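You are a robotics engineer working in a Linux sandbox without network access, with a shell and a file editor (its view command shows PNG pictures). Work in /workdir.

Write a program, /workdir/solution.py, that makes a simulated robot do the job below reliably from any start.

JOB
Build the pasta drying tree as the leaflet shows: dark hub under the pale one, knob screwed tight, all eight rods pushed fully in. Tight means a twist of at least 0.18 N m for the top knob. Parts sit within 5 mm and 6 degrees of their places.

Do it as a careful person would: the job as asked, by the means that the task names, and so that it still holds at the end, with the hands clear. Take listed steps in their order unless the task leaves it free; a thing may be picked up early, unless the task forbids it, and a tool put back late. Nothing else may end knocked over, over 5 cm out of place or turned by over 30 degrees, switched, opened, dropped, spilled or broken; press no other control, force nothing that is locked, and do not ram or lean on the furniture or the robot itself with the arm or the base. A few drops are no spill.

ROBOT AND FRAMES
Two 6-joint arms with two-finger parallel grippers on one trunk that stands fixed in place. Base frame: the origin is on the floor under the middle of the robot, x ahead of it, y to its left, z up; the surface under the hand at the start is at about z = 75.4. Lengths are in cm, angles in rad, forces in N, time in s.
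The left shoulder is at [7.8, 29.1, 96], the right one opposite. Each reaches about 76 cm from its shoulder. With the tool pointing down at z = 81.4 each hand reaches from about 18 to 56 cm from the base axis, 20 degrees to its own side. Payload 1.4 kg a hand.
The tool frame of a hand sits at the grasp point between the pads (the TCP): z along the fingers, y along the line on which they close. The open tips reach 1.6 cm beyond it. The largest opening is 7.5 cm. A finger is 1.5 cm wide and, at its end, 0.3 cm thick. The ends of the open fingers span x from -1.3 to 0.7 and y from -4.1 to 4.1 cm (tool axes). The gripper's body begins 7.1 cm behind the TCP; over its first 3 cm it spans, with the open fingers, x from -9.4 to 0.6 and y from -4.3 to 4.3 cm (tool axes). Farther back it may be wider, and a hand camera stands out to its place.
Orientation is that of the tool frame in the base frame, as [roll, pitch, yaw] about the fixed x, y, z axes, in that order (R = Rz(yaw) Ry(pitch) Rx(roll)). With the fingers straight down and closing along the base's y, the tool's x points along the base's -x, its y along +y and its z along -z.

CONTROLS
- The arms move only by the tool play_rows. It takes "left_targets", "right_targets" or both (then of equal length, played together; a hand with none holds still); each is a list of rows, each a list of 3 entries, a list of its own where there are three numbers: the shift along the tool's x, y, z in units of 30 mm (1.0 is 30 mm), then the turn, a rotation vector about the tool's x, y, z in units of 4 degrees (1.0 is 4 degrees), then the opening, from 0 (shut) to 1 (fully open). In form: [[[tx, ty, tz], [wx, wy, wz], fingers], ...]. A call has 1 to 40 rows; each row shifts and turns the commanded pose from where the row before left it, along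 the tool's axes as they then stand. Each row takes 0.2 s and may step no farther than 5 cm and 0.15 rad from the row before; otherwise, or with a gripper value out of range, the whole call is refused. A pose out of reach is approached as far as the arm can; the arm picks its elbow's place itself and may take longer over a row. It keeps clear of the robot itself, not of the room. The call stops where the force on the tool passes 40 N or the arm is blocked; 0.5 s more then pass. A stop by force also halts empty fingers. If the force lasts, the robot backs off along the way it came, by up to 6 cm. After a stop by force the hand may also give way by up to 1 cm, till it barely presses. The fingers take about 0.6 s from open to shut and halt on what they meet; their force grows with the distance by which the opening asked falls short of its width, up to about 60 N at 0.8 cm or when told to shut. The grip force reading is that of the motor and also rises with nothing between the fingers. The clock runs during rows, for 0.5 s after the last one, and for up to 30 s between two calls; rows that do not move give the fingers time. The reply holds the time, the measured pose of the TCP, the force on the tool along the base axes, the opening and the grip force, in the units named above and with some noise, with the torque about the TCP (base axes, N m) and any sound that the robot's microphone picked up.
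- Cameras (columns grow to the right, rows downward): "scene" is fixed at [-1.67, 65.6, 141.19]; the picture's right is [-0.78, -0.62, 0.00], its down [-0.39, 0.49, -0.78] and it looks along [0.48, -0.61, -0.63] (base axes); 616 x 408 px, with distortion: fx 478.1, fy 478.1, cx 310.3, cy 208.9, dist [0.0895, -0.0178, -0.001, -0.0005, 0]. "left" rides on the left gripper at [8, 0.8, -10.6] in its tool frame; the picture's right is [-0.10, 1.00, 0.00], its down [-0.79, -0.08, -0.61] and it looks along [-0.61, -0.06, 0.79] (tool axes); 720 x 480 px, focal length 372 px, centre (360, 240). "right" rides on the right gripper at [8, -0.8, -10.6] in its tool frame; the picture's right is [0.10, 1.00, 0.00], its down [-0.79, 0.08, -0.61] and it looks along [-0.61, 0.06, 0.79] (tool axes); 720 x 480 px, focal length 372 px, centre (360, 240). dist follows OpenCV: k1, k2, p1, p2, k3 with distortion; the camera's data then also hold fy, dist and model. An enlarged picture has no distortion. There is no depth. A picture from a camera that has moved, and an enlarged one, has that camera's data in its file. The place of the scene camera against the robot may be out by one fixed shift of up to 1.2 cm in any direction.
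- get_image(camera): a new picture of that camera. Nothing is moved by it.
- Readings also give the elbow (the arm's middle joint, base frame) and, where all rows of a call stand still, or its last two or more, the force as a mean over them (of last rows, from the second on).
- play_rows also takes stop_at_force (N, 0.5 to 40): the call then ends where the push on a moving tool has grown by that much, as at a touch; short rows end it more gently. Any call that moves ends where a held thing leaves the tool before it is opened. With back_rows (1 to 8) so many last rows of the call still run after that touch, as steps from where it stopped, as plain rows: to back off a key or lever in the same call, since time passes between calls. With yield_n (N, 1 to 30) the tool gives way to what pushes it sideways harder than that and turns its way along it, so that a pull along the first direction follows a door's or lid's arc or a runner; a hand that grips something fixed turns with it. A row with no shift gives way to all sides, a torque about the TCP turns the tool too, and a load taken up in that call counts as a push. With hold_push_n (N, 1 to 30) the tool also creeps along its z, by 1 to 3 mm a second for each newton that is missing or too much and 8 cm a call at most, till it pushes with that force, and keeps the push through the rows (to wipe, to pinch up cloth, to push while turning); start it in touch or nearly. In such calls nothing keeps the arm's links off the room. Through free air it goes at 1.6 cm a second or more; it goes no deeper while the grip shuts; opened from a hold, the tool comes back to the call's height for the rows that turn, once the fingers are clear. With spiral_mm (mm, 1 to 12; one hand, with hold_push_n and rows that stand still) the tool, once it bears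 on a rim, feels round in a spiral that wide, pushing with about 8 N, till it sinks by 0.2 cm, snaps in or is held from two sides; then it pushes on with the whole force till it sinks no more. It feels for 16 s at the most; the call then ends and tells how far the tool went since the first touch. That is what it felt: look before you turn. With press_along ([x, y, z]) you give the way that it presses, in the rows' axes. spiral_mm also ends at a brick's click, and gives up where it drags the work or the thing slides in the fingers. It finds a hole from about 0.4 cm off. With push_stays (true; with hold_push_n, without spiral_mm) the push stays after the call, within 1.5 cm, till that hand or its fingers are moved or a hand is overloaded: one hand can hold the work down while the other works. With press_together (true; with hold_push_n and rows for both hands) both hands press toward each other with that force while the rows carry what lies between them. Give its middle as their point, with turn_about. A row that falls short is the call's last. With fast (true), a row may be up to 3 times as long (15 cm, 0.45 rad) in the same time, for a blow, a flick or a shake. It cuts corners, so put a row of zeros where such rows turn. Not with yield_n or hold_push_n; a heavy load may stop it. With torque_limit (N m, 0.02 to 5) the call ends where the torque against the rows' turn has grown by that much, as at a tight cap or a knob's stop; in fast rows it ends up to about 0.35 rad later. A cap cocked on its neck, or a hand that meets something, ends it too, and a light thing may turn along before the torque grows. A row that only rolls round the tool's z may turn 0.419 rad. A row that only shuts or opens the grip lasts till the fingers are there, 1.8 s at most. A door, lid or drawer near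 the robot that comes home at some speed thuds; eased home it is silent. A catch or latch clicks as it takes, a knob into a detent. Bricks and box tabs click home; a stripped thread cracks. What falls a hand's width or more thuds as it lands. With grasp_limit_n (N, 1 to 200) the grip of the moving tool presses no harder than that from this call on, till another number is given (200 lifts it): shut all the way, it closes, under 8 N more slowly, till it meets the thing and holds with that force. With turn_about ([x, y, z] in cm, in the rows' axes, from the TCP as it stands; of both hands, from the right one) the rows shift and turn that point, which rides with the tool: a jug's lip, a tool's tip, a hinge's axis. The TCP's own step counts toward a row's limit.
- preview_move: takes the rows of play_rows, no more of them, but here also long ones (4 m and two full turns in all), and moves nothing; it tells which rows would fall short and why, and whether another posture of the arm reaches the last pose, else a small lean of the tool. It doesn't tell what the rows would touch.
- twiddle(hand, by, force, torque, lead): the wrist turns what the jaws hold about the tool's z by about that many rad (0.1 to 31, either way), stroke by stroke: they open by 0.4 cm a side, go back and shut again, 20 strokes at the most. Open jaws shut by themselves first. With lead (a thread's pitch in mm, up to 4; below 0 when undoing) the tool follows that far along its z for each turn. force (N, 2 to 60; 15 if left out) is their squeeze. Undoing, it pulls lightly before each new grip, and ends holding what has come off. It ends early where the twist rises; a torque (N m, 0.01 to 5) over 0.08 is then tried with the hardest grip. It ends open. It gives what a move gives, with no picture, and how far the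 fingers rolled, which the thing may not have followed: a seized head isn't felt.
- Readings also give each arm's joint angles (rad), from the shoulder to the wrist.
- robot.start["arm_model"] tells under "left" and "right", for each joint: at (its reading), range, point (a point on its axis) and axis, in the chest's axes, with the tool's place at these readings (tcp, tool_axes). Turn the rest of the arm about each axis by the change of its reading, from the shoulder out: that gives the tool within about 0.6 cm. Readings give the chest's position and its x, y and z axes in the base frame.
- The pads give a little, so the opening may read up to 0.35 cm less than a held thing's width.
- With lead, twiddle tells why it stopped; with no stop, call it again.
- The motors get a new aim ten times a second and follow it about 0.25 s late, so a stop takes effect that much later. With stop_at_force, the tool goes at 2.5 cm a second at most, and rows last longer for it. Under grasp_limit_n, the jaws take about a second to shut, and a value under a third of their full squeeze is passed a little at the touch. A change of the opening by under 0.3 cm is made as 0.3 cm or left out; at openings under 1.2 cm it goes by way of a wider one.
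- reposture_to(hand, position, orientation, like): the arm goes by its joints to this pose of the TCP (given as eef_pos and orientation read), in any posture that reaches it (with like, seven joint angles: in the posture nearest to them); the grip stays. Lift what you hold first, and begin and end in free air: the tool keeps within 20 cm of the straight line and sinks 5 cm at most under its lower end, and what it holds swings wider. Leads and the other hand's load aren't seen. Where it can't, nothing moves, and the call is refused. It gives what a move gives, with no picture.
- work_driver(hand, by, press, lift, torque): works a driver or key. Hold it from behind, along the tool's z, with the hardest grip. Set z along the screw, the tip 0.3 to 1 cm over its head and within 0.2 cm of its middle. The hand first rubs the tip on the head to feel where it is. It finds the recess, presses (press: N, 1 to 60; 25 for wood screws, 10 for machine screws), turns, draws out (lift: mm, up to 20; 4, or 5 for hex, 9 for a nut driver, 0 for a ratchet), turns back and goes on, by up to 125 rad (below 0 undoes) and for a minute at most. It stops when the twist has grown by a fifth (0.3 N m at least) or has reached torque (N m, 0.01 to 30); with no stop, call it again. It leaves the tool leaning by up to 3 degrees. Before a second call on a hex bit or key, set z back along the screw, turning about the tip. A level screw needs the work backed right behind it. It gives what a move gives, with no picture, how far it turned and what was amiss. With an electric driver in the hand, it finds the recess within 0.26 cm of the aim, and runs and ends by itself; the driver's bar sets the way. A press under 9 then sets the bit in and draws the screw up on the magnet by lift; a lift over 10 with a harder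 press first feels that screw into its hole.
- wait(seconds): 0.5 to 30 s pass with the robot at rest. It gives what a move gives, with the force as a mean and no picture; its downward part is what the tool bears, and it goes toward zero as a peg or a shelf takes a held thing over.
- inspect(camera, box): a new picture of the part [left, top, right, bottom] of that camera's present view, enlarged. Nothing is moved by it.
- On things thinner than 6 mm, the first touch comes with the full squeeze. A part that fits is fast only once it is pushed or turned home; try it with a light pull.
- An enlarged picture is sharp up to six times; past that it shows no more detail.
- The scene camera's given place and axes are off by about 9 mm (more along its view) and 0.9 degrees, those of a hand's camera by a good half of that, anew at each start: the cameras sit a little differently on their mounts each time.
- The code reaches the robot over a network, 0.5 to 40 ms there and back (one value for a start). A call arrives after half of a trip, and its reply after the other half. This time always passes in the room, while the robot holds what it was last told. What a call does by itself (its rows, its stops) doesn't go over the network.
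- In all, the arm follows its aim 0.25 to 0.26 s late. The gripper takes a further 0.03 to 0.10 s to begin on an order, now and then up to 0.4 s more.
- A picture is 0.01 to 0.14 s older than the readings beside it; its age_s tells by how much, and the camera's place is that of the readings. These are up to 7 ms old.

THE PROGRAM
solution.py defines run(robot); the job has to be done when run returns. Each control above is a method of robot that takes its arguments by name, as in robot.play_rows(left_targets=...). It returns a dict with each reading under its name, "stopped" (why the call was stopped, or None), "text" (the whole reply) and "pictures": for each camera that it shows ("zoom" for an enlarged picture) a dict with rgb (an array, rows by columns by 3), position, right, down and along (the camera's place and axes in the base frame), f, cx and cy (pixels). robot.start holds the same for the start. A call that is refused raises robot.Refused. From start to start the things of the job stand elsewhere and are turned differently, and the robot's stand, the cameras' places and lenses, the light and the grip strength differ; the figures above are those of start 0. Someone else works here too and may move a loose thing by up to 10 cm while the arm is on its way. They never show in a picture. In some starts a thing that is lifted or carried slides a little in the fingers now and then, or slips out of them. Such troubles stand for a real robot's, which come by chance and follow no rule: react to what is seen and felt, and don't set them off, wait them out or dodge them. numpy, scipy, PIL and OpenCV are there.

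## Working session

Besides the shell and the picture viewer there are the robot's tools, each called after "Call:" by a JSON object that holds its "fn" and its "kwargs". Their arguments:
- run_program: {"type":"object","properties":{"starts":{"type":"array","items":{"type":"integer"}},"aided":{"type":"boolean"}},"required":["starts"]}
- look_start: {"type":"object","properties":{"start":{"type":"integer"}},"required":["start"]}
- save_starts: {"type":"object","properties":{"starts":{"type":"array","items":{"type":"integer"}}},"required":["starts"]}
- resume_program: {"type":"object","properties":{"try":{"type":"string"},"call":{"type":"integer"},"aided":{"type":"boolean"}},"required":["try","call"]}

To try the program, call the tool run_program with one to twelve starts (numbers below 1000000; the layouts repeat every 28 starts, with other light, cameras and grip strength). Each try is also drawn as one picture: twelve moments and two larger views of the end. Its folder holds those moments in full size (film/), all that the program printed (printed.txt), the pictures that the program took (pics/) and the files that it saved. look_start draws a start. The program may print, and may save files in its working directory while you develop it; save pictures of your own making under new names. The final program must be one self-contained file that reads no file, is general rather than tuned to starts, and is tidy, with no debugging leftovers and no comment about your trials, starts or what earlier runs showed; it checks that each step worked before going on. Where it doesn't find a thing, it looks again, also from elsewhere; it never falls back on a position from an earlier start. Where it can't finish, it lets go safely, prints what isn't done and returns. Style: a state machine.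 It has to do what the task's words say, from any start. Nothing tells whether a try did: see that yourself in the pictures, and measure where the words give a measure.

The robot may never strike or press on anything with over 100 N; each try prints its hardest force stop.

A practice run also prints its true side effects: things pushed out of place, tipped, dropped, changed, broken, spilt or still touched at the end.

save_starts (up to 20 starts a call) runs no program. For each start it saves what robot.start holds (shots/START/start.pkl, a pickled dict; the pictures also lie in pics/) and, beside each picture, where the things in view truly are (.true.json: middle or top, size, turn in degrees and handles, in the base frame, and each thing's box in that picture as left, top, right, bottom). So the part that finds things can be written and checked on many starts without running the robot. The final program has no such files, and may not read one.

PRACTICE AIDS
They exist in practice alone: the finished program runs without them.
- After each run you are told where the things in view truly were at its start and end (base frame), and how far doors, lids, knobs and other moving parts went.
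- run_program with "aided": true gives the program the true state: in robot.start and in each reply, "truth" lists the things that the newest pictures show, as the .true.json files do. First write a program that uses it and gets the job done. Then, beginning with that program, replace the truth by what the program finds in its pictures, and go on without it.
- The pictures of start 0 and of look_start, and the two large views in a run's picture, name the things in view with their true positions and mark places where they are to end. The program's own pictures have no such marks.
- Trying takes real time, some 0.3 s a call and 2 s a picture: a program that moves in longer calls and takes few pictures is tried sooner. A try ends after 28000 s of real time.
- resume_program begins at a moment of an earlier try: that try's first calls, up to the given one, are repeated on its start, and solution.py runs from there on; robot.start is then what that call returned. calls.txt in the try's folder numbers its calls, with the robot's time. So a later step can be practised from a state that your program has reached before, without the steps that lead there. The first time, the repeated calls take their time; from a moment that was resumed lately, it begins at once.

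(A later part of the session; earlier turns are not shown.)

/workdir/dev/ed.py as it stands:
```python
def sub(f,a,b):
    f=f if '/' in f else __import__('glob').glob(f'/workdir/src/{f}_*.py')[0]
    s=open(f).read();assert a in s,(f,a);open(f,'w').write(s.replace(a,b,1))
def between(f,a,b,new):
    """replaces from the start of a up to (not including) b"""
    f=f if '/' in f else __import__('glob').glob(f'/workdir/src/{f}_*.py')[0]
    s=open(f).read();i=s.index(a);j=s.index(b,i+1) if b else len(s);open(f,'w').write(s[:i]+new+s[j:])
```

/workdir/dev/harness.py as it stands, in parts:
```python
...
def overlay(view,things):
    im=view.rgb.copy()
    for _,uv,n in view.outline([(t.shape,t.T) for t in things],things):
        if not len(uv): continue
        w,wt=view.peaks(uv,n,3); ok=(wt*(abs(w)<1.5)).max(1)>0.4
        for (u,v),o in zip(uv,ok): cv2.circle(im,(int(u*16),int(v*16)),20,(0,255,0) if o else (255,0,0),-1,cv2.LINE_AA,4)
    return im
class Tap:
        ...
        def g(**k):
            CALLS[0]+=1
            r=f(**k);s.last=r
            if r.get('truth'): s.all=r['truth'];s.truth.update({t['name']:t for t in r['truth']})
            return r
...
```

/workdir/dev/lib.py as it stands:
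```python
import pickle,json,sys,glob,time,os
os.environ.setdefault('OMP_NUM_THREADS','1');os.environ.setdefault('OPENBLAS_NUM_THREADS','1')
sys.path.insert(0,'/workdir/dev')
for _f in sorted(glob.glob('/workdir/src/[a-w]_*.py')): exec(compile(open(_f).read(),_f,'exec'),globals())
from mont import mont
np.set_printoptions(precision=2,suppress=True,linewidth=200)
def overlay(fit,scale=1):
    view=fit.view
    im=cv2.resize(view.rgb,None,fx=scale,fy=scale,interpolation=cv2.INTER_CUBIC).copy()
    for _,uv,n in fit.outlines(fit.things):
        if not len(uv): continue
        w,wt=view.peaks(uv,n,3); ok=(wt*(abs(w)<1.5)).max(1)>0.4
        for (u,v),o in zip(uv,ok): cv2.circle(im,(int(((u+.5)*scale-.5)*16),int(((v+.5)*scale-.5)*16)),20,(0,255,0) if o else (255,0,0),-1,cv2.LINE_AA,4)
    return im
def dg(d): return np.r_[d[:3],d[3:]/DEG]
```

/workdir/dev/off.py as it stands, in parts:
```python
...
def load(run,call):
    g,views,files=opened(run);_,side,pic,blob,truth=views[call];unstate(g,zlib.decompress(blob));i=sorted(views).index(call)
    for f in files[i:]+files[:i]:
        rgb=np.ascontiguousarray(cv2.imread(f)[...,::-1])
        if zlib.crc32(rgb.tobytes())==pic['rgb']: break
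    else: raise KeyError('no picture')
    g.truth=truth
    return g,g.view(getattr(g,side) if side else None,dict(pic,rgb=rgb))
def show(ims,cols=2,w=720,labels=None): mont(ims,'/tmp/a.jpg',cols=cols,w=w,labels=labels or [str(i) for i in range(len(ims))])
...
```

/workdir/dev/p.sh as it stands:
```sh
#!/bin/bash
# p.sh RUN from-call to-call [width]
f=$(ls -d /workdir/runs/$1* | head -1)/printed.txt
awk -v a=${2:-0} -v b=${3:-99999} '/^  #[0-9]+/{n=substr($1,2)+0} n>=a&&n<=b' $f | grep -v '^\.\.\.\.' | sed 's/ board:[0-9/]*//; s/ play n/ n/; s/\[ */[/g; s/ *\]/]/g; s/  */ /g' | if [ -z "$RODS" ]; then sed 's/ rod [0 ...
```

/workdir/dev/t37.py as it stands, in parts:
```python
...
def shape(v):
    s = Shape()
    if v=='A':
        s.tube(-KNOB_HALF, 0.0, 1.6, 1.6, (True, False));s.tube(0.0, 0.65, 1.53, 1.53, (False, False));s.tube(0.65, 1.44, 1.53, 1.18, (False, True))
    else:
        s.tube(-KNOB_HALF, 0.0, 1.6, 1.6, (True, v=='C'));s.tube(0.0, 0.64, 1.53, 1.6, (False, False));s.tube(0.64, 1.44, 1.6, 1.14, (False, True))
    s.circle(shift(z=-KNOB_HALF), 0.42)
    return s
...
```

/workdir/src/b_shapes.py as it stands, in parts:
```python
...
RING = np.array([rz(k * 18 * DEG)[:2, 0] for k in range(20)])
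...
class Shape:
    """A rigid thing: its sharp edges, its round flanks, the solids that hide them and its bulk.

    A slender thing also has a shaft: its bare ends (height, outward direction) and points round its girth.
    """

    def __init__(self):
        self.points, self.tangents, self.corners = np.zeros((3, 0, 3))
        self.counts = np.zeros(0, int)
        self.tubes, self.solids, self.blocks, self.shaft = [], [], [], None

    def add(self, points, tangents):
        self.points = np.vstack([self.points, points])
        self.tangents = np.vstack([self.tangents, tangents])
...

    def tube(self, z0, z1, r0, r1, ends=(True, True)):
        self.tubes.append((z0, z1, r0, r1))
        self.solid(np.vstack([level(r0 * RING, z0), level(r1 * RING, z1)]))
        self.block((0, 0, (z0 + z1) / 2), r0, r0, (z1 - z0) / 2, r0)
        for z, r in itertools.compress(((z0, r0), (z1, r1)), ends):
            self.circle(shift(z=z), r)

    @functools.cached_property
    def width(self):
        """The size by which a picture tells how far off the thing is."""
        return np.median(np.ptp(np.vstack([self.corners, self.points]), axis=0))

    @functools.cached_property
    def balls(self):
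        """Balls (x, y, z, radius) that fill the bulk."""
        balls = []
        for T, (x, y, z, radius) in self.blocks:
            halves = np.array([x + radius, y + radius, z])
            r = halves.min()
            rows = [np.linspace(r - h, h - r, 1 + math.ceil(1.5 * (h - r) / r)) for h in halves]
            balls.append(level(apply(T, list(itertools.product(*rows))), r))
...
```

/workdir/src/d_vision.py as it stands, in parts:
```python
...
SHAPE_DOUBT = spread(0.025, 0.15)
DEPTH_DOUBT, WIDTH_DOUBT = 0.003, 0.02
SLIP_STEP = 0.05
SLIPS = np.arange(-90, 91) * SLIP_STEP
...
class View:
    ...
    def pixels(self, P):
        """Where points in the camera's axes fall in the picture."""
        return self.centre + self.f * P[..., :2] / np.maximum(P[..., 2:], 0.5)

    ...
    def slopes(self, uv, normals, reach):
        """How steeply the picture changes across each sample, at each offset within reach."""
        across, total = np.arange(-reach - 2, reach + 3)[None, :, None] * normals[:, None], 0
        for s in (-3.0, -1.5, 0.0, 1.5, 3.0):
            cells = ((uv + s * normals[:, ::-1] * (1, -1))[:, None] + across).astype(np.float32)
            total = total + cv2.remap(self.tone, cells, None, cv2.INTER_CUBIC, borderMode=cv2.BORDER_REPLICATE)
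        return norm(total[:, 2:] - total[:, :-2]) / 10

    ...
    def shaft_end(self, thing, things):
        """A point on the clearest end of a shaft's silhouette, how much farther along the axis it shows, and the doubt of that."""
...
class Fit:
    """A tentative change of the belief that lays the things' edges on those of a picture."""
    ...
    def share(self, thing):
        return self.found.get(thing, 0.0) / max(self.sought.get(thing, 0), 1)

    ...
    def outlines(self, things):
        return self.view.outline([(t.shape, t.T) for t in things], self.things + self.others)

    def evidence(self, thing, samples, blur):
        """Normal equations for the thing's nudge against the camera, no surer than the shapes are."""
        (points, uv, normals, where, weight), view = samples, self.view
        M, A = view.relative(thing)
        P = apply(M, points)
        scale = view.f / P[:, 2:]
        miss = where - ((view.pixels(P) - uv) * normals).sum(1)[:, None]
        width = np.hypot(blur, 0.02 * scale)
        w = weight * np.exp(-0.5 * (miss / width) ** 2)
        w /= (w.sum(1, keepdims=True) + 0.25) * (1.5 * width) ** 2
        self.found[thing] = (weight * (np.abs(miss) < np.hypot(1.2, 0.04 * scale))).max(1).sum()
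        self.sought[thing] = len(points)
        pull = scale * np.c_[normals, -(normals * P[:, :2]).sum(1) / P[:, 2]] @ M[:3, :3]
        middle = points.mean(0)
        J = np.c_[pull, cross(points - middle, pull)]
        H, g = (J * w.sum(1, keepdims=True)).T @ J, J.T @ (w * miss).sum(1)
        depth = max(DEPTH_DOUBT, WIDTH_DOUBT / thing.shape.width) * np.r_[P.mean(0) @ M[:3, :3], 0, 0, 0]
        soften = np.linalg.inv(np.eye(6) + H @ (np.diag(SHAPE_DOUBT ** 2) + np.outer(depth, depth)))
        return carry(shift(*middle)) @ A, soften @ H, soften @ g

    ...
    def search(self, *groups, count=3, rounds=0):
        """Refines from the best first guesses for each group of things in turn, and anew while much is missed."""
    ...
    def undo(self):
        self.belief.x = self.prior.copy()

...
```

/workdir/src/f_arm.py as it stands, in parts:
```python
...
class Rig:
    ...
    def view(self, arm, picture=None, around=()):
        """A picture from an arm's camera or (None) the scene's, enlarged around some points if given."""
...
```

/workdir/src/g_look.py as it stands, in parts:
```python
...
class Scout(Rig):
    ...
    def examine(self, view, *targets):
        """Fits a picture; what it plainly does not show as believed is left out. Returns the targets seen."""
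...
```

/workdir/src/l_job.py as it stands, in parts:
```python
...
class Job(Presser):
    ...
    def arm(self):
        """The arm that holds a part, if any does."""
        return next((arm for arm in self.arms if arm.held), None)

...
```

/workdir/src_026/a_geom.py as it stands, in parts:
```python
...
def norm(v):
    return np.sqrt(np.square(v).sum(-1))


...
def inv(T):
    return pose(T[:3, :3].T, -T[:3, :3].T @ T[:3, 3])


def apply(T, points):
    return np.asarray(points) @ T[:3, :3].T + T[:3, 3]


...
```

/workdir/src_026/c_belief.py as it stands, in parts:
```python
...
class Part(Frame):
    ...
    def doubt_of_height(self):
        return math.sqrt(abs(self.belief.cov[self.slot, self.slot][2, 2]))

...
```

```bash
cd /workdir/dev; sed -n 135,294p ../src/b_shapes.py; grep -n "def overlay" -A14 lib.py harness.py | head -40
```

```text
    shape.prism(square(15.85, 37.92), -BOARD_THICK, 0, (False, True))
    shape.prism(square(2.5) + STAND[:2, 3], 0, 2.97)
    for x, y in itertools.product((-11.5, -0.5), (-27.8, 27.8)):
        shape.prism(square(0.4, 7.8) + (x, y), 0, 1.0, (False, True))
    return shape


def surroundings_shape():
    """The table, the chairs at its sides and the leaflet that leans behind the board, in the board's frame."""
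    shape = Shape()
    shape.block((79.5, 0, -BOARD_THICK - 20), 100, 46, 20)
    for y in (-86, 86):
        shape.block((79.5, y, 0), 100, 20, 25)
    shape.blocks.append((shift(26.6, 0, 12.0) @ pose(ry(LEAFLET_LEAN)), (0.3, 21.2, 14.6, 0.0)))
    return shape


def pedestal_shape():
    """What the robot keeps its hands from: its own stand and the feet of its arms."""
    shape = Shape()
    shape.block((-10, 0, 56), 27.3, 44.6, 30.7)
    for y in (-30, 30):
        shape.block((6, y, 90), 7, 7, 11.6, 7)
    return shape


def base_shape():
    shape = Shape()
    shape.tube(0, 2.6, 8.8, 8.8)
    shape.tube(2.6, COLLAR_TOP, 2.4, 2.4)
    shape.loop(level(square(1.125), COLLAR_TOP))
    return shape


def post_shape():
    shape = Shape()
    shape.prism(square(0.9), 0, SHOULDER)
    shape.prism(square(0.6), SHOULDER, SPIGOT_TOP - 0.1, (False, True))
    shape.tube(SPIGOT_TOP, STUD_TOP - 0.05, 0.25, 0.25, (False, True))
    shape.shaft = [(0.0, -1)], 0.9 * RING / np.abs(RING).max(1, keepdims=True)
    return shape


def hub_shape(twist):
    shape = Shape()
    a, b, h = HUB_HALF, HUB_HALF - 0.8, HUB_THICK / 2
    shape.prism(np.array([[a, b], [b, a], [-b, a], [-a, b], [-a, -b], [-b, -a], [b, -a], [a, -b]]), -h, h, radius=1.0)
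    for z in (-h, h):
        shape.loop(level(square(0.76), z) @ rz(twist).T)
    for k in range(4):
        shape.circle(pose(rz(k * 90 * DEG)) @ pose(ry(90 * DEG), (a, 0, 0)), 0.615)
    return shape


def knob_shape():
    shape = Shape()
    shape.tube(-KNOB_HALF, 0.0, 1.6, 1.6)
    shape.tube(0.0, 0.64, 1.53, 1.6, (False, False))
    shape.tube(0.64, 1.44, 1.6, 1.14, (False, True))
    shape.circle(shift(z=-KNOB_HALF), 0.42)
    return shape


def rod_shape():
    shape = Shape()
    shape.tube(0.13 - ROD_HALF, ROD_HALF - 0.13, 0.5, 0.5, (False, False))
    shape.shaft = [(s * (ROD_HALF - 0.05), s) for s in (-1, 1)], 0.5 * RING
    return shape


def upright(period, step):
    return [rz(a * DEG) for a in range(0, period, step)]


def lying(period, step):
    return [R @ ry(90 * DEG) for R in upright(period, step)]


def pinch(tilt, height, short):
    """The tool's pose in a part's frame, with the TCP that much short of the part's axis."""
    return pose(aim(0, tilt), (0, 0, height)) @ shift(z=-short)


class Kind:
    """A sort of part: how it looks and lies, its symmetries, and the (cost, tool pose) pairs by which it is held."""

    def __init__(self, shape, colour, rests, step, reversible, width, newtons, grips):
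        self.shape, self.colour, self.rests = shape, colour, rests
        self.width, self.weight, self.grips = width, newtons, grips
        self.spins = np.array([pose(R @ flip) for flip in [np.eye(3), DOWN][:1 + reversible] for R in upright(360, step)])
        self.turns = np.array([1, 1, step == 90])
        self.middle, self.tip = (shape.corners.min(0) + shape.corners.max(0)) / 2, shape.corners[:, 2].min() * UP


BASE = Kind(base_shape(), None, upright(90, 15), 90, False, 4.8, 17.0, [])
POST = Kind(post_shape(), (0.0, 0.56, 0.02), lying(360, 4), 90, False, 1.8, 0.55,
            [(abs(tilt - 78) / 40 + abs(z - 14) / 10, pinch(tilt, z, 0.0)) for tilt in range(-116, 117, 8) if abs(tilt) > 55
             for z in (10, 12, 14, 16, 18)])
DARK_HUB, PALE_HUB = [Kind(hub_shape(twist * DEG), colour, upright(90, 10) + lying(180, 15), 90, True, 2 * HUB_HALF, 0.45,
                           [(0.0, pinch(tilt, 0.3, 0.8)) for tilt in range(-90, 91, 3)])
                      for twist, colour in ((0, (-0.55, 0.41, -0.07)), (45, POST.colour))]
KNOB = Kind(knob_shape(), DARK_HUB.colour, [np.eye(3), DOWN] + lying(360, 30), 15, False, 2 * KNOB_HALF, 0.15,
            [(0.0, pinch(tilt, 0, 0.6)) for tilt in range(-180, 180, 6)]
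            + [(1.0, pinch(tilt, -0.6, 1.1)) for tilt in range(126, 148, 3)])
ROD = Kind(rod_shape(), POST.colour, lying(180, 5), 15, True, 1.0, 0.09,
           [(abs(z) / 10, pinch(tilt, z, 0.4)) for tilt in range(42, 139, 6) for z in (-3.5, -2.5, -1.2, 0, 1.2, 2.5, 3.5, 6.5)
            if z > (tilt - 135) / 3]
           + [(1.0 + abs(z) / 10, pinch(tilt, z, 1.3)) for tilt in range(54, 127, 12) for z in (-2.5, 0, 2.5, 5)])

FINGER_CUTS = np.array([[-5.5, -9.4, 0.3, 2.6], [-4.9, -6.6, 0.3, 2.4], [-1.04, -3.1, 0.1, 0.75], [1.6, -0.8, 0.0, 0.28]])
FINGER_FRONT = 0.65


@functools.lru_cache(None)
def hand_shape(gap):
    """What the hand hides from its camera. FINGER_CUTS holds z, back edge, inner and outer face."""
    shape = Shape()
    rings = [box(back, FINGER_FRONT, inner + gap / 2, outer + gap / 2, z, z) for z, back, inner, outer in FINGER_CUTS]
    for s, i in itertools.product((1, -1), range(3)):
        shape.solid(np.vstack(rings[i:i + 2]) * (1, s, 1))
    shape.solid(box(-9.4, FINGER_FRONT, -2.6 - gap / 2, 2.6 + gap / 2, -7.2, -5.5))
    shape.solid(box(-9.4, FINGER_FRONT, -4.4, 4.4, -10.1, -7.1))
    return shape


def open_fingers_shape():
    shape = Shape()
    outline = np.array([[0.65, 0, 1.6], [0.65, 0.276, 1.6], [0.65, 0.743, -1.04], [0.65, 2.35, -4.9]])
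    back = np.array([[-0.93, 0, 1.3], [-4.49, 0.227, -2.6]])
    for s, edge in itertools.product((1, -1), (outline, back)):
        edge = (edge + (0, OPENING / 2, 0)) * (1, s, 1)
        for a, b in zip(edge, edge[1:]):
            shape.line(a, b)
    return shape


@functools.lru_cache(None)
def hand_balls(gap):
    """Balls (x, y, z, radius) that fill the gripper, its camera and the wrist, in the tool's frame."""
    balls = []
    for z in (1.35, 0.5, -0.4, -1.4, -2.6, -4.2):
        back, thick = [np.interp(z, FINGER_CUTS[:, 0], FINGER_CUTS[:, k]) for k in (1, 3)]
        r = max(0.2, thick / 2)
        balls += [(x, s * (gap / 2 + r), z, r) for x in np.linspace(back + r, FINGER_FRONT - r, 4) for s in (1, -1)]
    balls += [(x, y, -7.8, 2.2) for x in (-7.4, -4.4, -1.4) for y in (-2.8, 0, 2.8)]
    balls += [(x, y, -6.2, 0.8) for x in (-8.7, 0.0) for y in np.linspace(-1, 1, 5) * max(3.6, 1.8 + gap / 2)]
    balls += [(-4.4, 0, z, 3.0) for z in (-11.5, -14.0, -16.6, -19.0)]
    balls += [(x, 0, -11.8, 0.9) for x in (0.0, 1.7, 3.4, 5.1, 6.8)] + [(8.6, 0.4, -11.4, 1.7), (8.6, -0.4, -11.4, 1.7)]
    return np.array(balls)


def arm_balls(side, q):
    """Balls that fill the links from the shoulder to the wrist."""
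    _, points, axes = chain(side, q)
    t = np.linspace(0, 1, 6)[:, None]
    upper, fore = points[1] + t * (points[2] - points[1]), points[2] + t * (points[3] - points[2])
    motor = points[4] - 6.3 * SIDE[side] * axes[4]
    return level(np.vstack([upper, fore, (points[3] + motor) / 2, motor]), 4.2)


lib.py:7:def overlay(fit,scale=1):
lib.py-8-    view=fit.view
lib.py-9-    im=cv2.resize(view.rgb,None,fx=scale,fy=scale,interpolation=cv2.INTER_CUBIC).copy()
lib.py-10-    for _,uv,n in fit.outlines(fit.things):
lib.py-11-        if not len(uv): continue
lib.py-12-        w,wt=view.peaks(uv,n,3); ok=(wt*(abs(w)<1.5)).max(1)>0.4
lib.py-13-        for (u,v),o in zip(uv,ok): cv2.circle(im,(int(((u+.5)*scale-.5)*16),int(((v+.5)*scale-.5)*16)),20,(0,255,0) if o else (255,0,0),-1,cv2.LINE_AA,4)
lib.py-14-    return im
lib.py-15-def dg(d): return np.r_[d[:3],d[3:]/DEG]
--
harness.py:6:def overlay(view,things):
harness.py-7-    im=view.rgb.copy()
harness.py-8-    for _,uv,n in view.outline([(t.shape,t.T) for t in things],things):
harness.py-9-        if not len(uv): continue
harness.py-10-        w,wt=view.peaks(uv,n,3); ok=(wt*(abs(w)<1.5)).max(1)>0.4
harness.py-11-        for (u,v),o in zip(uv,ok): cv2.circle(im,(int(u*16),int(v*16)),20,(0,255,0) if o else (255,0,0),-1,cv2.LINE_AA,4)
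harness.py-12-    return im
harness.py-13-class Tap:
harness.py-14-    def __init__(s,robot): s.robot=robot;s.start=robot.start;s.Refused=robot.Refused;s.truth={t['name']:t for t in robot.start.get('truth') or []}
harness.py-15-    def __getattr__(s,name):
harness.py-16-        f=getattr(s.robot,name)
harness.py-17-        def g(**k):
harness.py-18-            CALLS[0]+=1
harness.py-19-            r=f(**k);s.last=r
harness.py-20-            if r.get('truth'): s.all=r['truth'];s.truth.update({t['name']:t for t in r['truth']})
```

```bash
cd /workdir/dev; cat > t39.py <<'E'
# one helper look: before / narrow fit / final, with edge profile across the rod
from off import *
import sys
ims=[];labs=[]
for a in sys.argv[1:]:
    run,c=a.split(':');g,v=load('026_start'+run,int(c));p=g.arm.held
    f=Fit(g.belief,v,g.things);f.search([p.host],[p])
    (pts,uv,n),=f.outlines([p]);ims.append(overlay(v,g.things));labs.append(a+' narrow %.2f'%f.share(p))
    M=inv(v.T)@p.T;print(a,'dist',norm(apply(M,pts).mean(0)).round(1),'f',round(v.f),'px/cm',(v.f/apply(M,pts)[:,2].mean()).round(1))
    side=np.sign(pts[:,:2]@pts[0,:2])
    for s in (1,-1):
        k=side==s
        if k.any():
            ctr=v.pixels(apply(M,pts[k]*(0,0,1)));out=np.sign(((uv[k]-ctr)*n[k]).sum(1))[:,None]*n[k]
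            print(' ',s,k.sum(),(1000*np.median(v.slopes(uv[k],out,8),axis=0)).round().astype(int))
    f.undo();g.examine(v,p.host,p);ims.append(overlay(v,g.things));labs.append('final')
show(ims,2,720,labs)
E
python3 t39.py 59:717 77:835 76:744
```

```text
59:717 dist 20.7 f 641 px/cm 35.2
  1 21 [ 48  68  89 112 138 145 120  62  25   7   7   6   7   7   5   5   5   5   5]
  -1 19 [  9  11  10   8  10  16  25  51 196 312 239  89  12   7  10   8   8   8   7]
77:835 dist 20.7 f 685 px/cm 36.5
  1 24 [ 20  30  47  64  85 102 113 106  70  36  30  13   5   6   5   5   8   9  10]
  -1 29 [ 38  19   8   9   9  15  28  79 219 286 172  44  15   9   8   7   6   4   7]
76:744 dist 21.4 f 706 px/cm 35.7
  1 28 [ 14  25  46  75 107 136 152 151 121  87  31  12  12   9   6   7  10   9   9]
  -1 29 [ 11  16  26  28  20  18  61 179 273 270 102  15   6   4   4   3   3   3   4]
```

View /tmp/a.jpg

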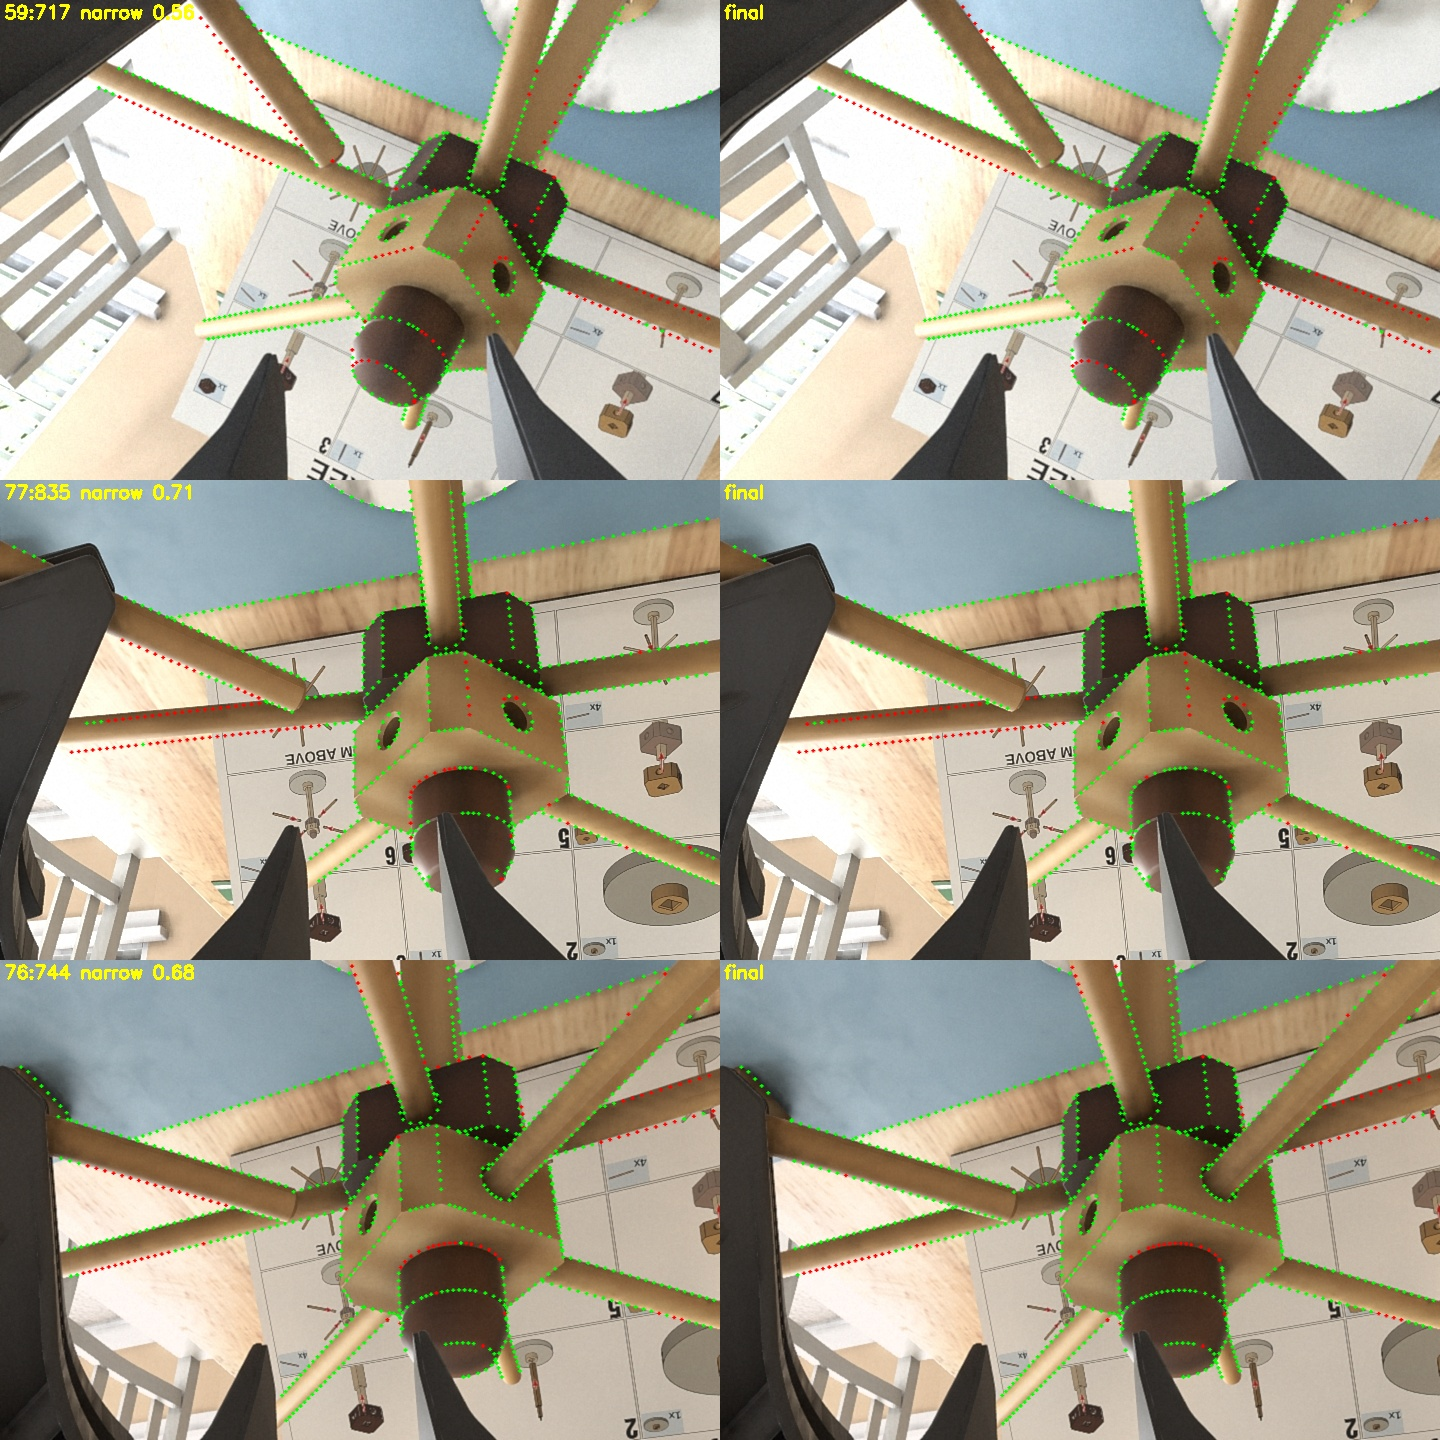

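```bash
cd /workdir/dev; python3 - <<'E'
from ed import *
sub('b','''    @functools.cached_property
    def width(self):
        """The size by which a picture tells how far off the thing is."""
        return np.median(np.ptp(np.vstack([self.corners, self.points]), axis=0))

''','')
sub('b','''    A slender thing also has a shaft: its bare ends (height, outward direction) and points round its girth.
''','''    A slender thing also has a shaft: its bare ends (height, outward direction) and points round its girth.
    The depth doubts say by what share its size in a picture may mislead: seen from afar, and in the camera's own hand.
''')
sub('b','''self.shaft = [], [], [], None
''','''self.shaft = [], [], [], None
        self.depth_doubts = 0.003, 0.003
''')
sub('b','''for s in (-1, 1)], 0.5 * RING
''','''for s in (-1, 1)], 0.5 * RING
    shape.depth_doubts = 0.08, 0.02
''')
sub('d','DEPTH_DOUBT, WIDTH_DOUBT = 0.003, 0.02\n','')
sub('d','max(DEPTH_DOUBT, WIDTH_DOUBT / thing.shape.width)','thing.shape.depth_doubts[thing.parent is view.frame]')
E
(python3 t38.py 026_start57 026_start71 026_start76 > /tmp/t1.txt &  python3 t38.py 026_start59 026_start77 026_start78 > /tmp/t2.txt; wait); cat /tmp/t1.txt /tmp/t2.txt; RODS=1 ./p.sh 026_start78 455 505 230
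```

```text
57 378 rod 5 err 1.07 -> 0.86 doubt 0.47 share 0.84/56 True
57 381 rod 5 err 1.10 -> 0.80 doubt 0.48 share 0.82/61 True
57 506 rod 6 err 0.17 -> 0.17 doubt 0.28 share 0.66/36 True
71 603 rod 3 err 1.07 -> 0.98 doubt 0.09 share 0.97/35 True
71 607 rod 3 err 0.99 -> 0.90 doubt 0.47 share 0.97/43 True
71 658 rod 3 err 0.82 -> 1.00 doubt 0.06 share 0.55/49 True
71 661 rod 3 err 1.02 -> 0.90 doubt 0.45 share 0.97/35 True
71 728 rod 3 err 0.95 -> 0.55 doubt 0.46 share 0.98/65 True
71 731 rod 3 err 1.15 -> 0.60 doubt 0.47 share 0.99/77 True
76 454 rod 6 err 0.17 -> 0.19 doubt 0.47 share 0.52/40 False
76 459 rod 6 err 0.11 -> 0.11 doubt 0.12 share 0.66/49 True
76 744 rod 8 err 0.16 -> 0.22 doubt 0.07 share 0.68/57 True
77 [0.15 0.2  0.47 0.87]
59 497 rod 6 err 0.31 -> 0.09 doubt 0.19 share 0.59/40 True
59 717 rod 8 err 0.06 -> 0.13 doubt 0.09 share 0.55/39 True
59 721 rod 8 err 0.04 -> 0.04 doubt 0.06 share 0.70/50 True
77 487 rod 5 err 0.69 -> 0.61 doubt 0.32 share 0.90/50 True
78 480 rod 6 err 0.20 -> 0.18 doubt 0.19 share 0.68/39 True
78 489 rod 6 err 0.11 -> 0.12 doubt 0.11 share 0.45/97 False
78 492 rod 6 err 0.14 -> 0.12 doubt 0.15 share 0.60/74 True
78 496 rod 6 err 0.17 -> 0.17 doubt 0.15 share 0.31/92 False
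78 499 rod 6 err 0.22 -> 0.23 doubt 0.14 share 0.49/47 False
78 502 rod 6 err 0.18 -> 0.18 doubt 0.12 share 0.48/63 False
78 574 rod 6 err 0.15 -> 0.13 doubt 0.19 share 0.68/37 True
78 840 rod 8 err 0.08 -> 0.12 doubt 0.07 share 0.64/41 True
71 [0.17 0.26 0.3  0.32]
 #455 t854.7 L n5 p[41.94 5.78 100.89] F[2.3 9.4 2.9] M[0.15 0.14 -0.14] g0.86 52 
 #455 t854.7 R n5 p[41.92 -3.57 107.01] F[2.1 -7.4 -0.4] M[-0.06 0.01 0.01] g3.07 52 
 #457 t856.3 L n5 p[41.93 5.68 100.93] F[-2.3 16.4 0.3] M[-0.04 0.03 -0.24] g0.86 52 
 #457 t856.3 R n5 p[41.95 -3.56 107.02] F[-0.5 -8.2 0.3] M[-0.01 0.07 0.] g3.07 52 
 #459 t857.8 L n5 p[41.96 5.56 100.95] F[-2.1 15.9 1.4] M[-0.01 0.07 -0.16] g0.86 52 
 #459 t857.8 R n5 p[41.96 -3.59 107.03] F[0. -9.2 0.2] M[0. 0.04 -0.07] g3.07 52 
 #460 t860.5 L n11 p[42. 5.98 100.89] F[0.6 1.2 0.7] M[0.02 0.07 -0.16] g0.86 52 
 #460 t860.5 R n11 p[42.02 -3.78 106.94] F[1.1 -0.5 0.] M[0. -0.01 0.04] g3.07 52 
> squeeze left 0.00 T:dark[43.0,-2.5,100.7]y0t1 rod[43.0,6.5,100.9]y-90t76 base[43.0,-2.0,78.9]y-90t0
 #461 t861.3 R n1 p[42.05 -3.83 106.93] F[1.4 0.3 0.] M[0.02 -0.03 0.04] g3.07 52 
 #462 t862.2 R n1 p[42.07 -3.85 106.93] F[0.7 0.1 0.3] M[-0.01 -0.03 0.01] g5.07 0 
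 #463 t862.9 L n1 p[41.95 6.13 100.89] F[2.2 -1. 0.3] M[0.01 -0.01 -0.04] g0.86 52 
 #464 t863.8 L n1 p[41.95 6.09 100.89] F[1.7 -0.7 -0.2] M[-0.03 -0.05 -0.05] g2.86 0 
 #465 t865.4 L n5 p[37.74 6.93 102.02] F[3. -2.1 -1.5] M[-0.02 -0.05 -0.05] g2.86 0 
 #466 t866.9 R n5 p[40.74 -7.75 108.69] F[-0.4 0.5 -2.4] M[0. -0.05 -0.03] g5.07 0 
 #467 t870.2 R n14 p[25.64 -31.34 100.78] F[3.1 -0.7 1.4] M[0.03 -0.04 0.1] g5.07 0 
 #468 t877.1 L n29 p[38.64 9.28 110.36] F[-3.9 0.7 -2.8] M[0.04 -0.06 -0.01] g2.86 0 
 #469 look left f636 hand[-0.03 0. -0.14 0.05 -0.2 -0.08] base:35/35 post:37/37 dark hub:83/87 pale hub:90/100 knob:43/56 rod 1:100/102 rod 5:42/43 | dark hub[0.15 -0.07 -0.15 -0.07 0.57 -0.2] rod 1[0.25 -0.16 -0.07 0.05 0.72 0.57
> seen_in_seat rod 1 True h 0.02+-0.08 T:dark[43.0,-2.0,100.7]y0t0 rod[42.9,7.1,100.7]y-89t76 base[43.0,-2.0,78.9]y-90t0
the rod 1 is in its place
== LOCATE rod 6 call 469 t877 wall 1916
== GRASP rod 6 call 469 t877 wall 1916
 #470 t885.2 R n1 p[25.58 -31.38 100.7] F[0.7 0.7 0.] M[0. 0.01 0.04] g2.86 0 
 #471 t887.5 R n9 p[33.66 -28.39 82.82] F[-1.1 -1.5 0.1] M[0.02 0.02 0.05] g2.86 0 
 #472 look right f372 hand[-0.09 -0.06 -0.03 0.02 -0.2 0.24] base:33/38 rod 6:73/73 rod 7:60/60 rod 8:66/66 | rod 6[0.05 0.05 -0.1 -0.16 0.21 -0.03]
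 #473 t892.1 R n18 p[34.41 -28.34 78.49] F[-1.3 0.1 -0.6] M[-0.02 0.04 0.02] g2.86 0 
 #474 t893.0 R n1 p[34.49 -28.36 78.55] F[-1.1 -1.1 0.6] M[0.01 0. 0.] g0.86 52 {'grasp_limit_n': 200} 
> take rod 6 right z[0.2 -0.01 -0.98]
 #475 t894.2 R n3 p[34.51 -28.32 80.65] F[-0.2 -1.3 -2.5] M[0.03 -0.05 0.03] g0.86 52 
== PRESENT rod 6 call 475 t894 wall 1940
 #476 look right f372 hand[0.05 -0.01 0.01 0.01 0.06 0.01] base:27/31 rod 6:52/52 rod 7:75/76 rod 8:72/72 | rod 6[-0.08 -0.05 0. 0.06 0.35 -0.]
 #477 t899.6 R n19 p[41.71 -16.92 100.77] F[2.9 -0.2 -0.3] M[0. 0.06 0.02] g0.86 52 
 #478 look right f372 hand[0.04 -0.01 0.05 0.02 -0.07 -0.21] base:91/96 post:43/45 dark hub:4/7 rod 5:19/19 rod 6:53/54 | rod 6[0.06 0.18 -0.01 -1.34 0.42 -0.01] dark hub(NO)[-0.11 0.17 0.08 -0.06 -0.02 -0.28]
 #479 t902.1 L n6 p[35.63 -0.03 111.7] F[3.6 -2.1 2.7] M[-0.01 -0.04 -0.05] g2.86 0 
 #480 look left f868 hand[-0.06 0.11 -0.07 -0.19 -0.16 -0.05] base:27/27 post:55/61 dark hub:104/117 pale hub:170/179 knob:56/72 rod 1:46/46 rod 5:6/6 rod 6:27/39 | dark hub[-0.06 -0.35 -0.02 0.15 0.04 0.04] rod 6[0.02 0.01 0.26 0
 #481 t910.4 R n16 p[41.41 -14.3 101.06] F[0.5 0.1 0.7] M[-0.03 -0.01 0.05] g0.86 52 
 #482 t913.9 R n15 p[41.32 -14.44 100.79] F[1.1 -1.4 1.4] M[-0.04 -0.01 0.01] g0.86 52 
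 #483 look right f372 hand[0.04 -0.02 0.02 -0.04 0.04 -0.07] base:98/101 post:52/53 dark hub:6/6 rod 2:6/6 rod 5:23/24 rod 6:51/51 | rod 6[-0.01 -0.04 -0.02 -0.04 -0.01 -0.] dark hub(NO)[-0.04 0.03 -0.01 0.1 -0.05 -0.01]
 #484 look left f1080 hand[-0.01 -0.01 0.01 0.03 0. 0.] base:6/6 post:48/58 dark hub:136/147 pale hub:219/227 knob:36/37 rod 1:26/26 rod 6:45/51 | rod 6[0.01 -0.02 -0.02 -0.03 0.02 0.01] dark hub[-0.01 0.02 0. 0.03 -0.02 0.08]
 #485 look scene f2200 hand[-0.27 -0.37 -0.05 -0.11 0.09 -0.04] base:40/40 post:38/39 dark hub:18/23 pale hub:10/16 rod 1:52/52 rod 5:28/34 | rod 6[0.06 -0.05 -4.44 0.34 -0.18 0.19] dark hub[-0.06 0.09 -0.08 -0.07 -0.19 0.03]
 #486 t919.4 R n17 p[41.31 -18.71 100.97] F[-0.3 -0.4 -0.1] M[0.04 0.01 0.] g0.86 52 
 #487 t923.0 R n15 p[41.36 -18.76 100.95] F[-0.2 -0.5 0.6] M[-0.01 0.03 0.04] g0.86 52 
 #488 look right f372 hand[0.06 0.01 0.02 -0.03 0.08 0.] base:92/99 post:40/41 dark hub:3/5 rod 5:12/13 rod 6:7/12 | rod 6[0. 0.04 -4.5 -0. 0.02 -0.] dark hub(NO)[-0.05 0.06 0.03 0.02 -0.03 0.07]
 #489 look left f1080 hand[-0. -0.01 0. 0.02 0. -0.] base:7/7 post:55/58 dark hub:138/147 pale hub:219/227 knob:35/36 rod 1:26/26 rod 6:43/97 | rod 6(NO)[0. -0.02 -0. -0.07 0.03 0.01] dark hub[-0. 0.01 0. 0.03 -0.02 0.03]
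 #490 look scene f2200 hand[-0.07 0.09 0.06 0.03 0.02 0.02] base:40/40 post:38/39 dark hub:18/23 pale hub:9/16 rod 1:52/52 rod 5:28/34 rod 7:24/25 | rod 6(NO)[-0.05 -0.02 -0.03 -0.02 0.02 0.] dark hub[-0.02 0.04 0.05 -0. 0. -0.]
> approach False doubt 0.110 err[-0.1 0.07 -1.97 0.13 0.09 0.02] T:dark[43.0,-2.0,100.7]y0t0 base[43.0,-2.0,78.9]y-90t0
 #491 t930.5 L n8 p[27.88 1.8 114.03] F[4. -4.2 7.7] M[0.06 0.11 -0.01] g2.86 0 
 #492 look left f1061 hand[-0.01 0.06 -0.21 0.22 -0.17 -0.11] post:37/44 dark hub:109/121 pale hub:184/198 knob:46/52 rod 1:47/47 rod 5:24/24 rod 6:44/74 | dark hub[0.06 -0.05 -0.19 0.3 0.03 0.06] rod 6[0.24 0.08 0.04 -0.09 0.17 -
 #493 t938.6 R n17 p[41.21 -23.19 100.62] F[-0.1 0.1 -0.6] M[-0.01 -0.01 0.04] g0.86 52 
 #494 t942.1 R n15 p[41.21 -23.17 100.82] F[0.8 0.1 -0.5] M[-0.03 0.04 0.01] g0.86 52 
 #495 look right f372 hand[-0.06 0.03 0.03 -0.09 -0.13 0.05] base:95/117 post:27/28 rod 5:3/5 rod 6:8/12 | rod 6[0.01 -0.01 0.01 0.01 -0.02 -0.] dark hub(NO)[0.03 -0.06 0.01 -0.07 -0.09 -0.12]
 #496 look left f1332 hand[-0. -0.01 -0.02 0.03 -0.03 0.01] post:27/29 dark hub:157/168 pale hub:220/227 knob:44/48 rod 1:29/29 rod 5:30/30 rod 6:28/92 | rod 6(NO)[0.03 0.02 -0.02 -0.02 0.03 -0.02] dark hub[0.01 0.02 -0.03 0.04 0.
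 #497 look scene f2200 hand[-0.02 -0.03 -0. -0.01 0.01 -0.] base:60/60 post:39/40 dark hub:37/45 pale hub:51/64 knob:25/27 rod 1:52/52 rod 5:38/47 rod 6:17/30 rod 7:7/11 rod 8:5/7 | rod 6(NO)[-0.03 -0.09 0.03 -0.03 0.04 0.04] dark
> approach False doubt 0.112 err[0.02 -0.12 2.36 -0.18 0.19 -0.07] T:dark[43.0,-2.0,100.7]y0t0 base[43.0,-2.0,78.9]y-90t0
 #498 t953.0 L n8 p[34.1 7.7 114.] F[0.6 -1.3 2.8] M[0.02 0.05 0.03] g2.86 0 
 #499 look left f924 hand[0.03 -0.09 -0.25 -0.01 -0.14 0.08] post:47/47 dark hub:88/101 pale hub:127/155 knob:57/62 rod 1:64/67 rod 5:62/66 rod 6:25/47 rod 7:30/30 rod 8:25/25 | dark hub[0.14 -0.07 -0.22 0.09 0.13 0.03] rod 6(NO)[
 #500 t961.2 R n15 p[41.24 -23.18 100.92] F[-2.7 -3.5 -0.5] M[-0.09 0.08 0.1] g0.86 52 
 #501 look right f372 hand[-0. 0.01 0.01 -0.03 0.01 -0.05] base:96/117 post:27/28 rod 5:4/5 rod 6:8/12 | rod 6[0.01 -0. 0. 0.05 -0.03 -0.] dark hub(NO)[-0. -0. 0.03 0.06 -0.02 -0.01]
 #502 look left f1228 hand[0. 0.01 0.01 0.03 -0.02 -0.] post:17/17 dark hub:150/171 pale hub:193/226 knob:59/64 rod 1:51/54 rod 5:36/42 rod 6:31/63 rod 7:19/19 rod 8:12/12 | rod 6(NO)[0.01 0.02 -0.02 0.08 0.03 0.01] dark hub[-0. 0
 #503 look scene f2200 hand[-0.03 0.05 0.04 0.02 0.01 0.] base:26/29 post:12/17 rod 1:36/37 rod 5:34/39 rod 6:19/22 rod 7:22/23 rod 8:18/18 | rod 6[-0.05 -0.04 -0.01 -0.03 0.04 -0.] dark hub(NO)[-0.01 0.02 0.03 0.01 -0. 0.01]
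> approach True doubt 0.112 err[-0.05 -0.02 2.46 0.29 -0.12 -0.] T:dark[43.0,-2.0,100.7]y0t0 base[43.0,-2.0,78.9]y-90t0
== INSERT rod 6 call 503 t961 wall 2112
 #504 t969.5 R n5 p[41.31 -22.74 100.75] F[1.1 0.7 -1.2] M[0. 0.01 0.01] g0.86 52 
 #505 t971.1 R n5 p[41.4 -22.41 101.02] F[0. -0.7 0.4] M[-0.04 0. -0.01] g0.86 52 
```

```bash
cd /workdir/dev; cat > t40.py <<'E'
from off import *
import sys
ims=[];labs=[]
for a in sys.argv[1:]:
    run,c=a.split(':');g,v=load('026_start'+run,int(c));p=g.arm.held
    f=Fit(g.belief,v,g.things);f.search([p],[p.host]);ims.append(overlay(v,g.things));labs.append(a+' %.2f/%d'%(f.share(p),f.sought[p]))
    print(a,v.shaft_end(p,g.things),p.doubt_of_height())
    f.undo();g.examine(v,p,p.host);ims.append(overlay(v,g.things));labs.append('final')
show(ims,2,720,labs)
E
python3 t40.py 78:485 78:488
```

```text
78:485 (array([-0.38, -0.2 ,  7.95]), np.float64(-4.3500000000000005), 0.0) 0.2465773565248989
78:488 (array([0.13, 0.39, 7.95]), np.float64(-4.5), 0.0) 0.13279816047867596
```

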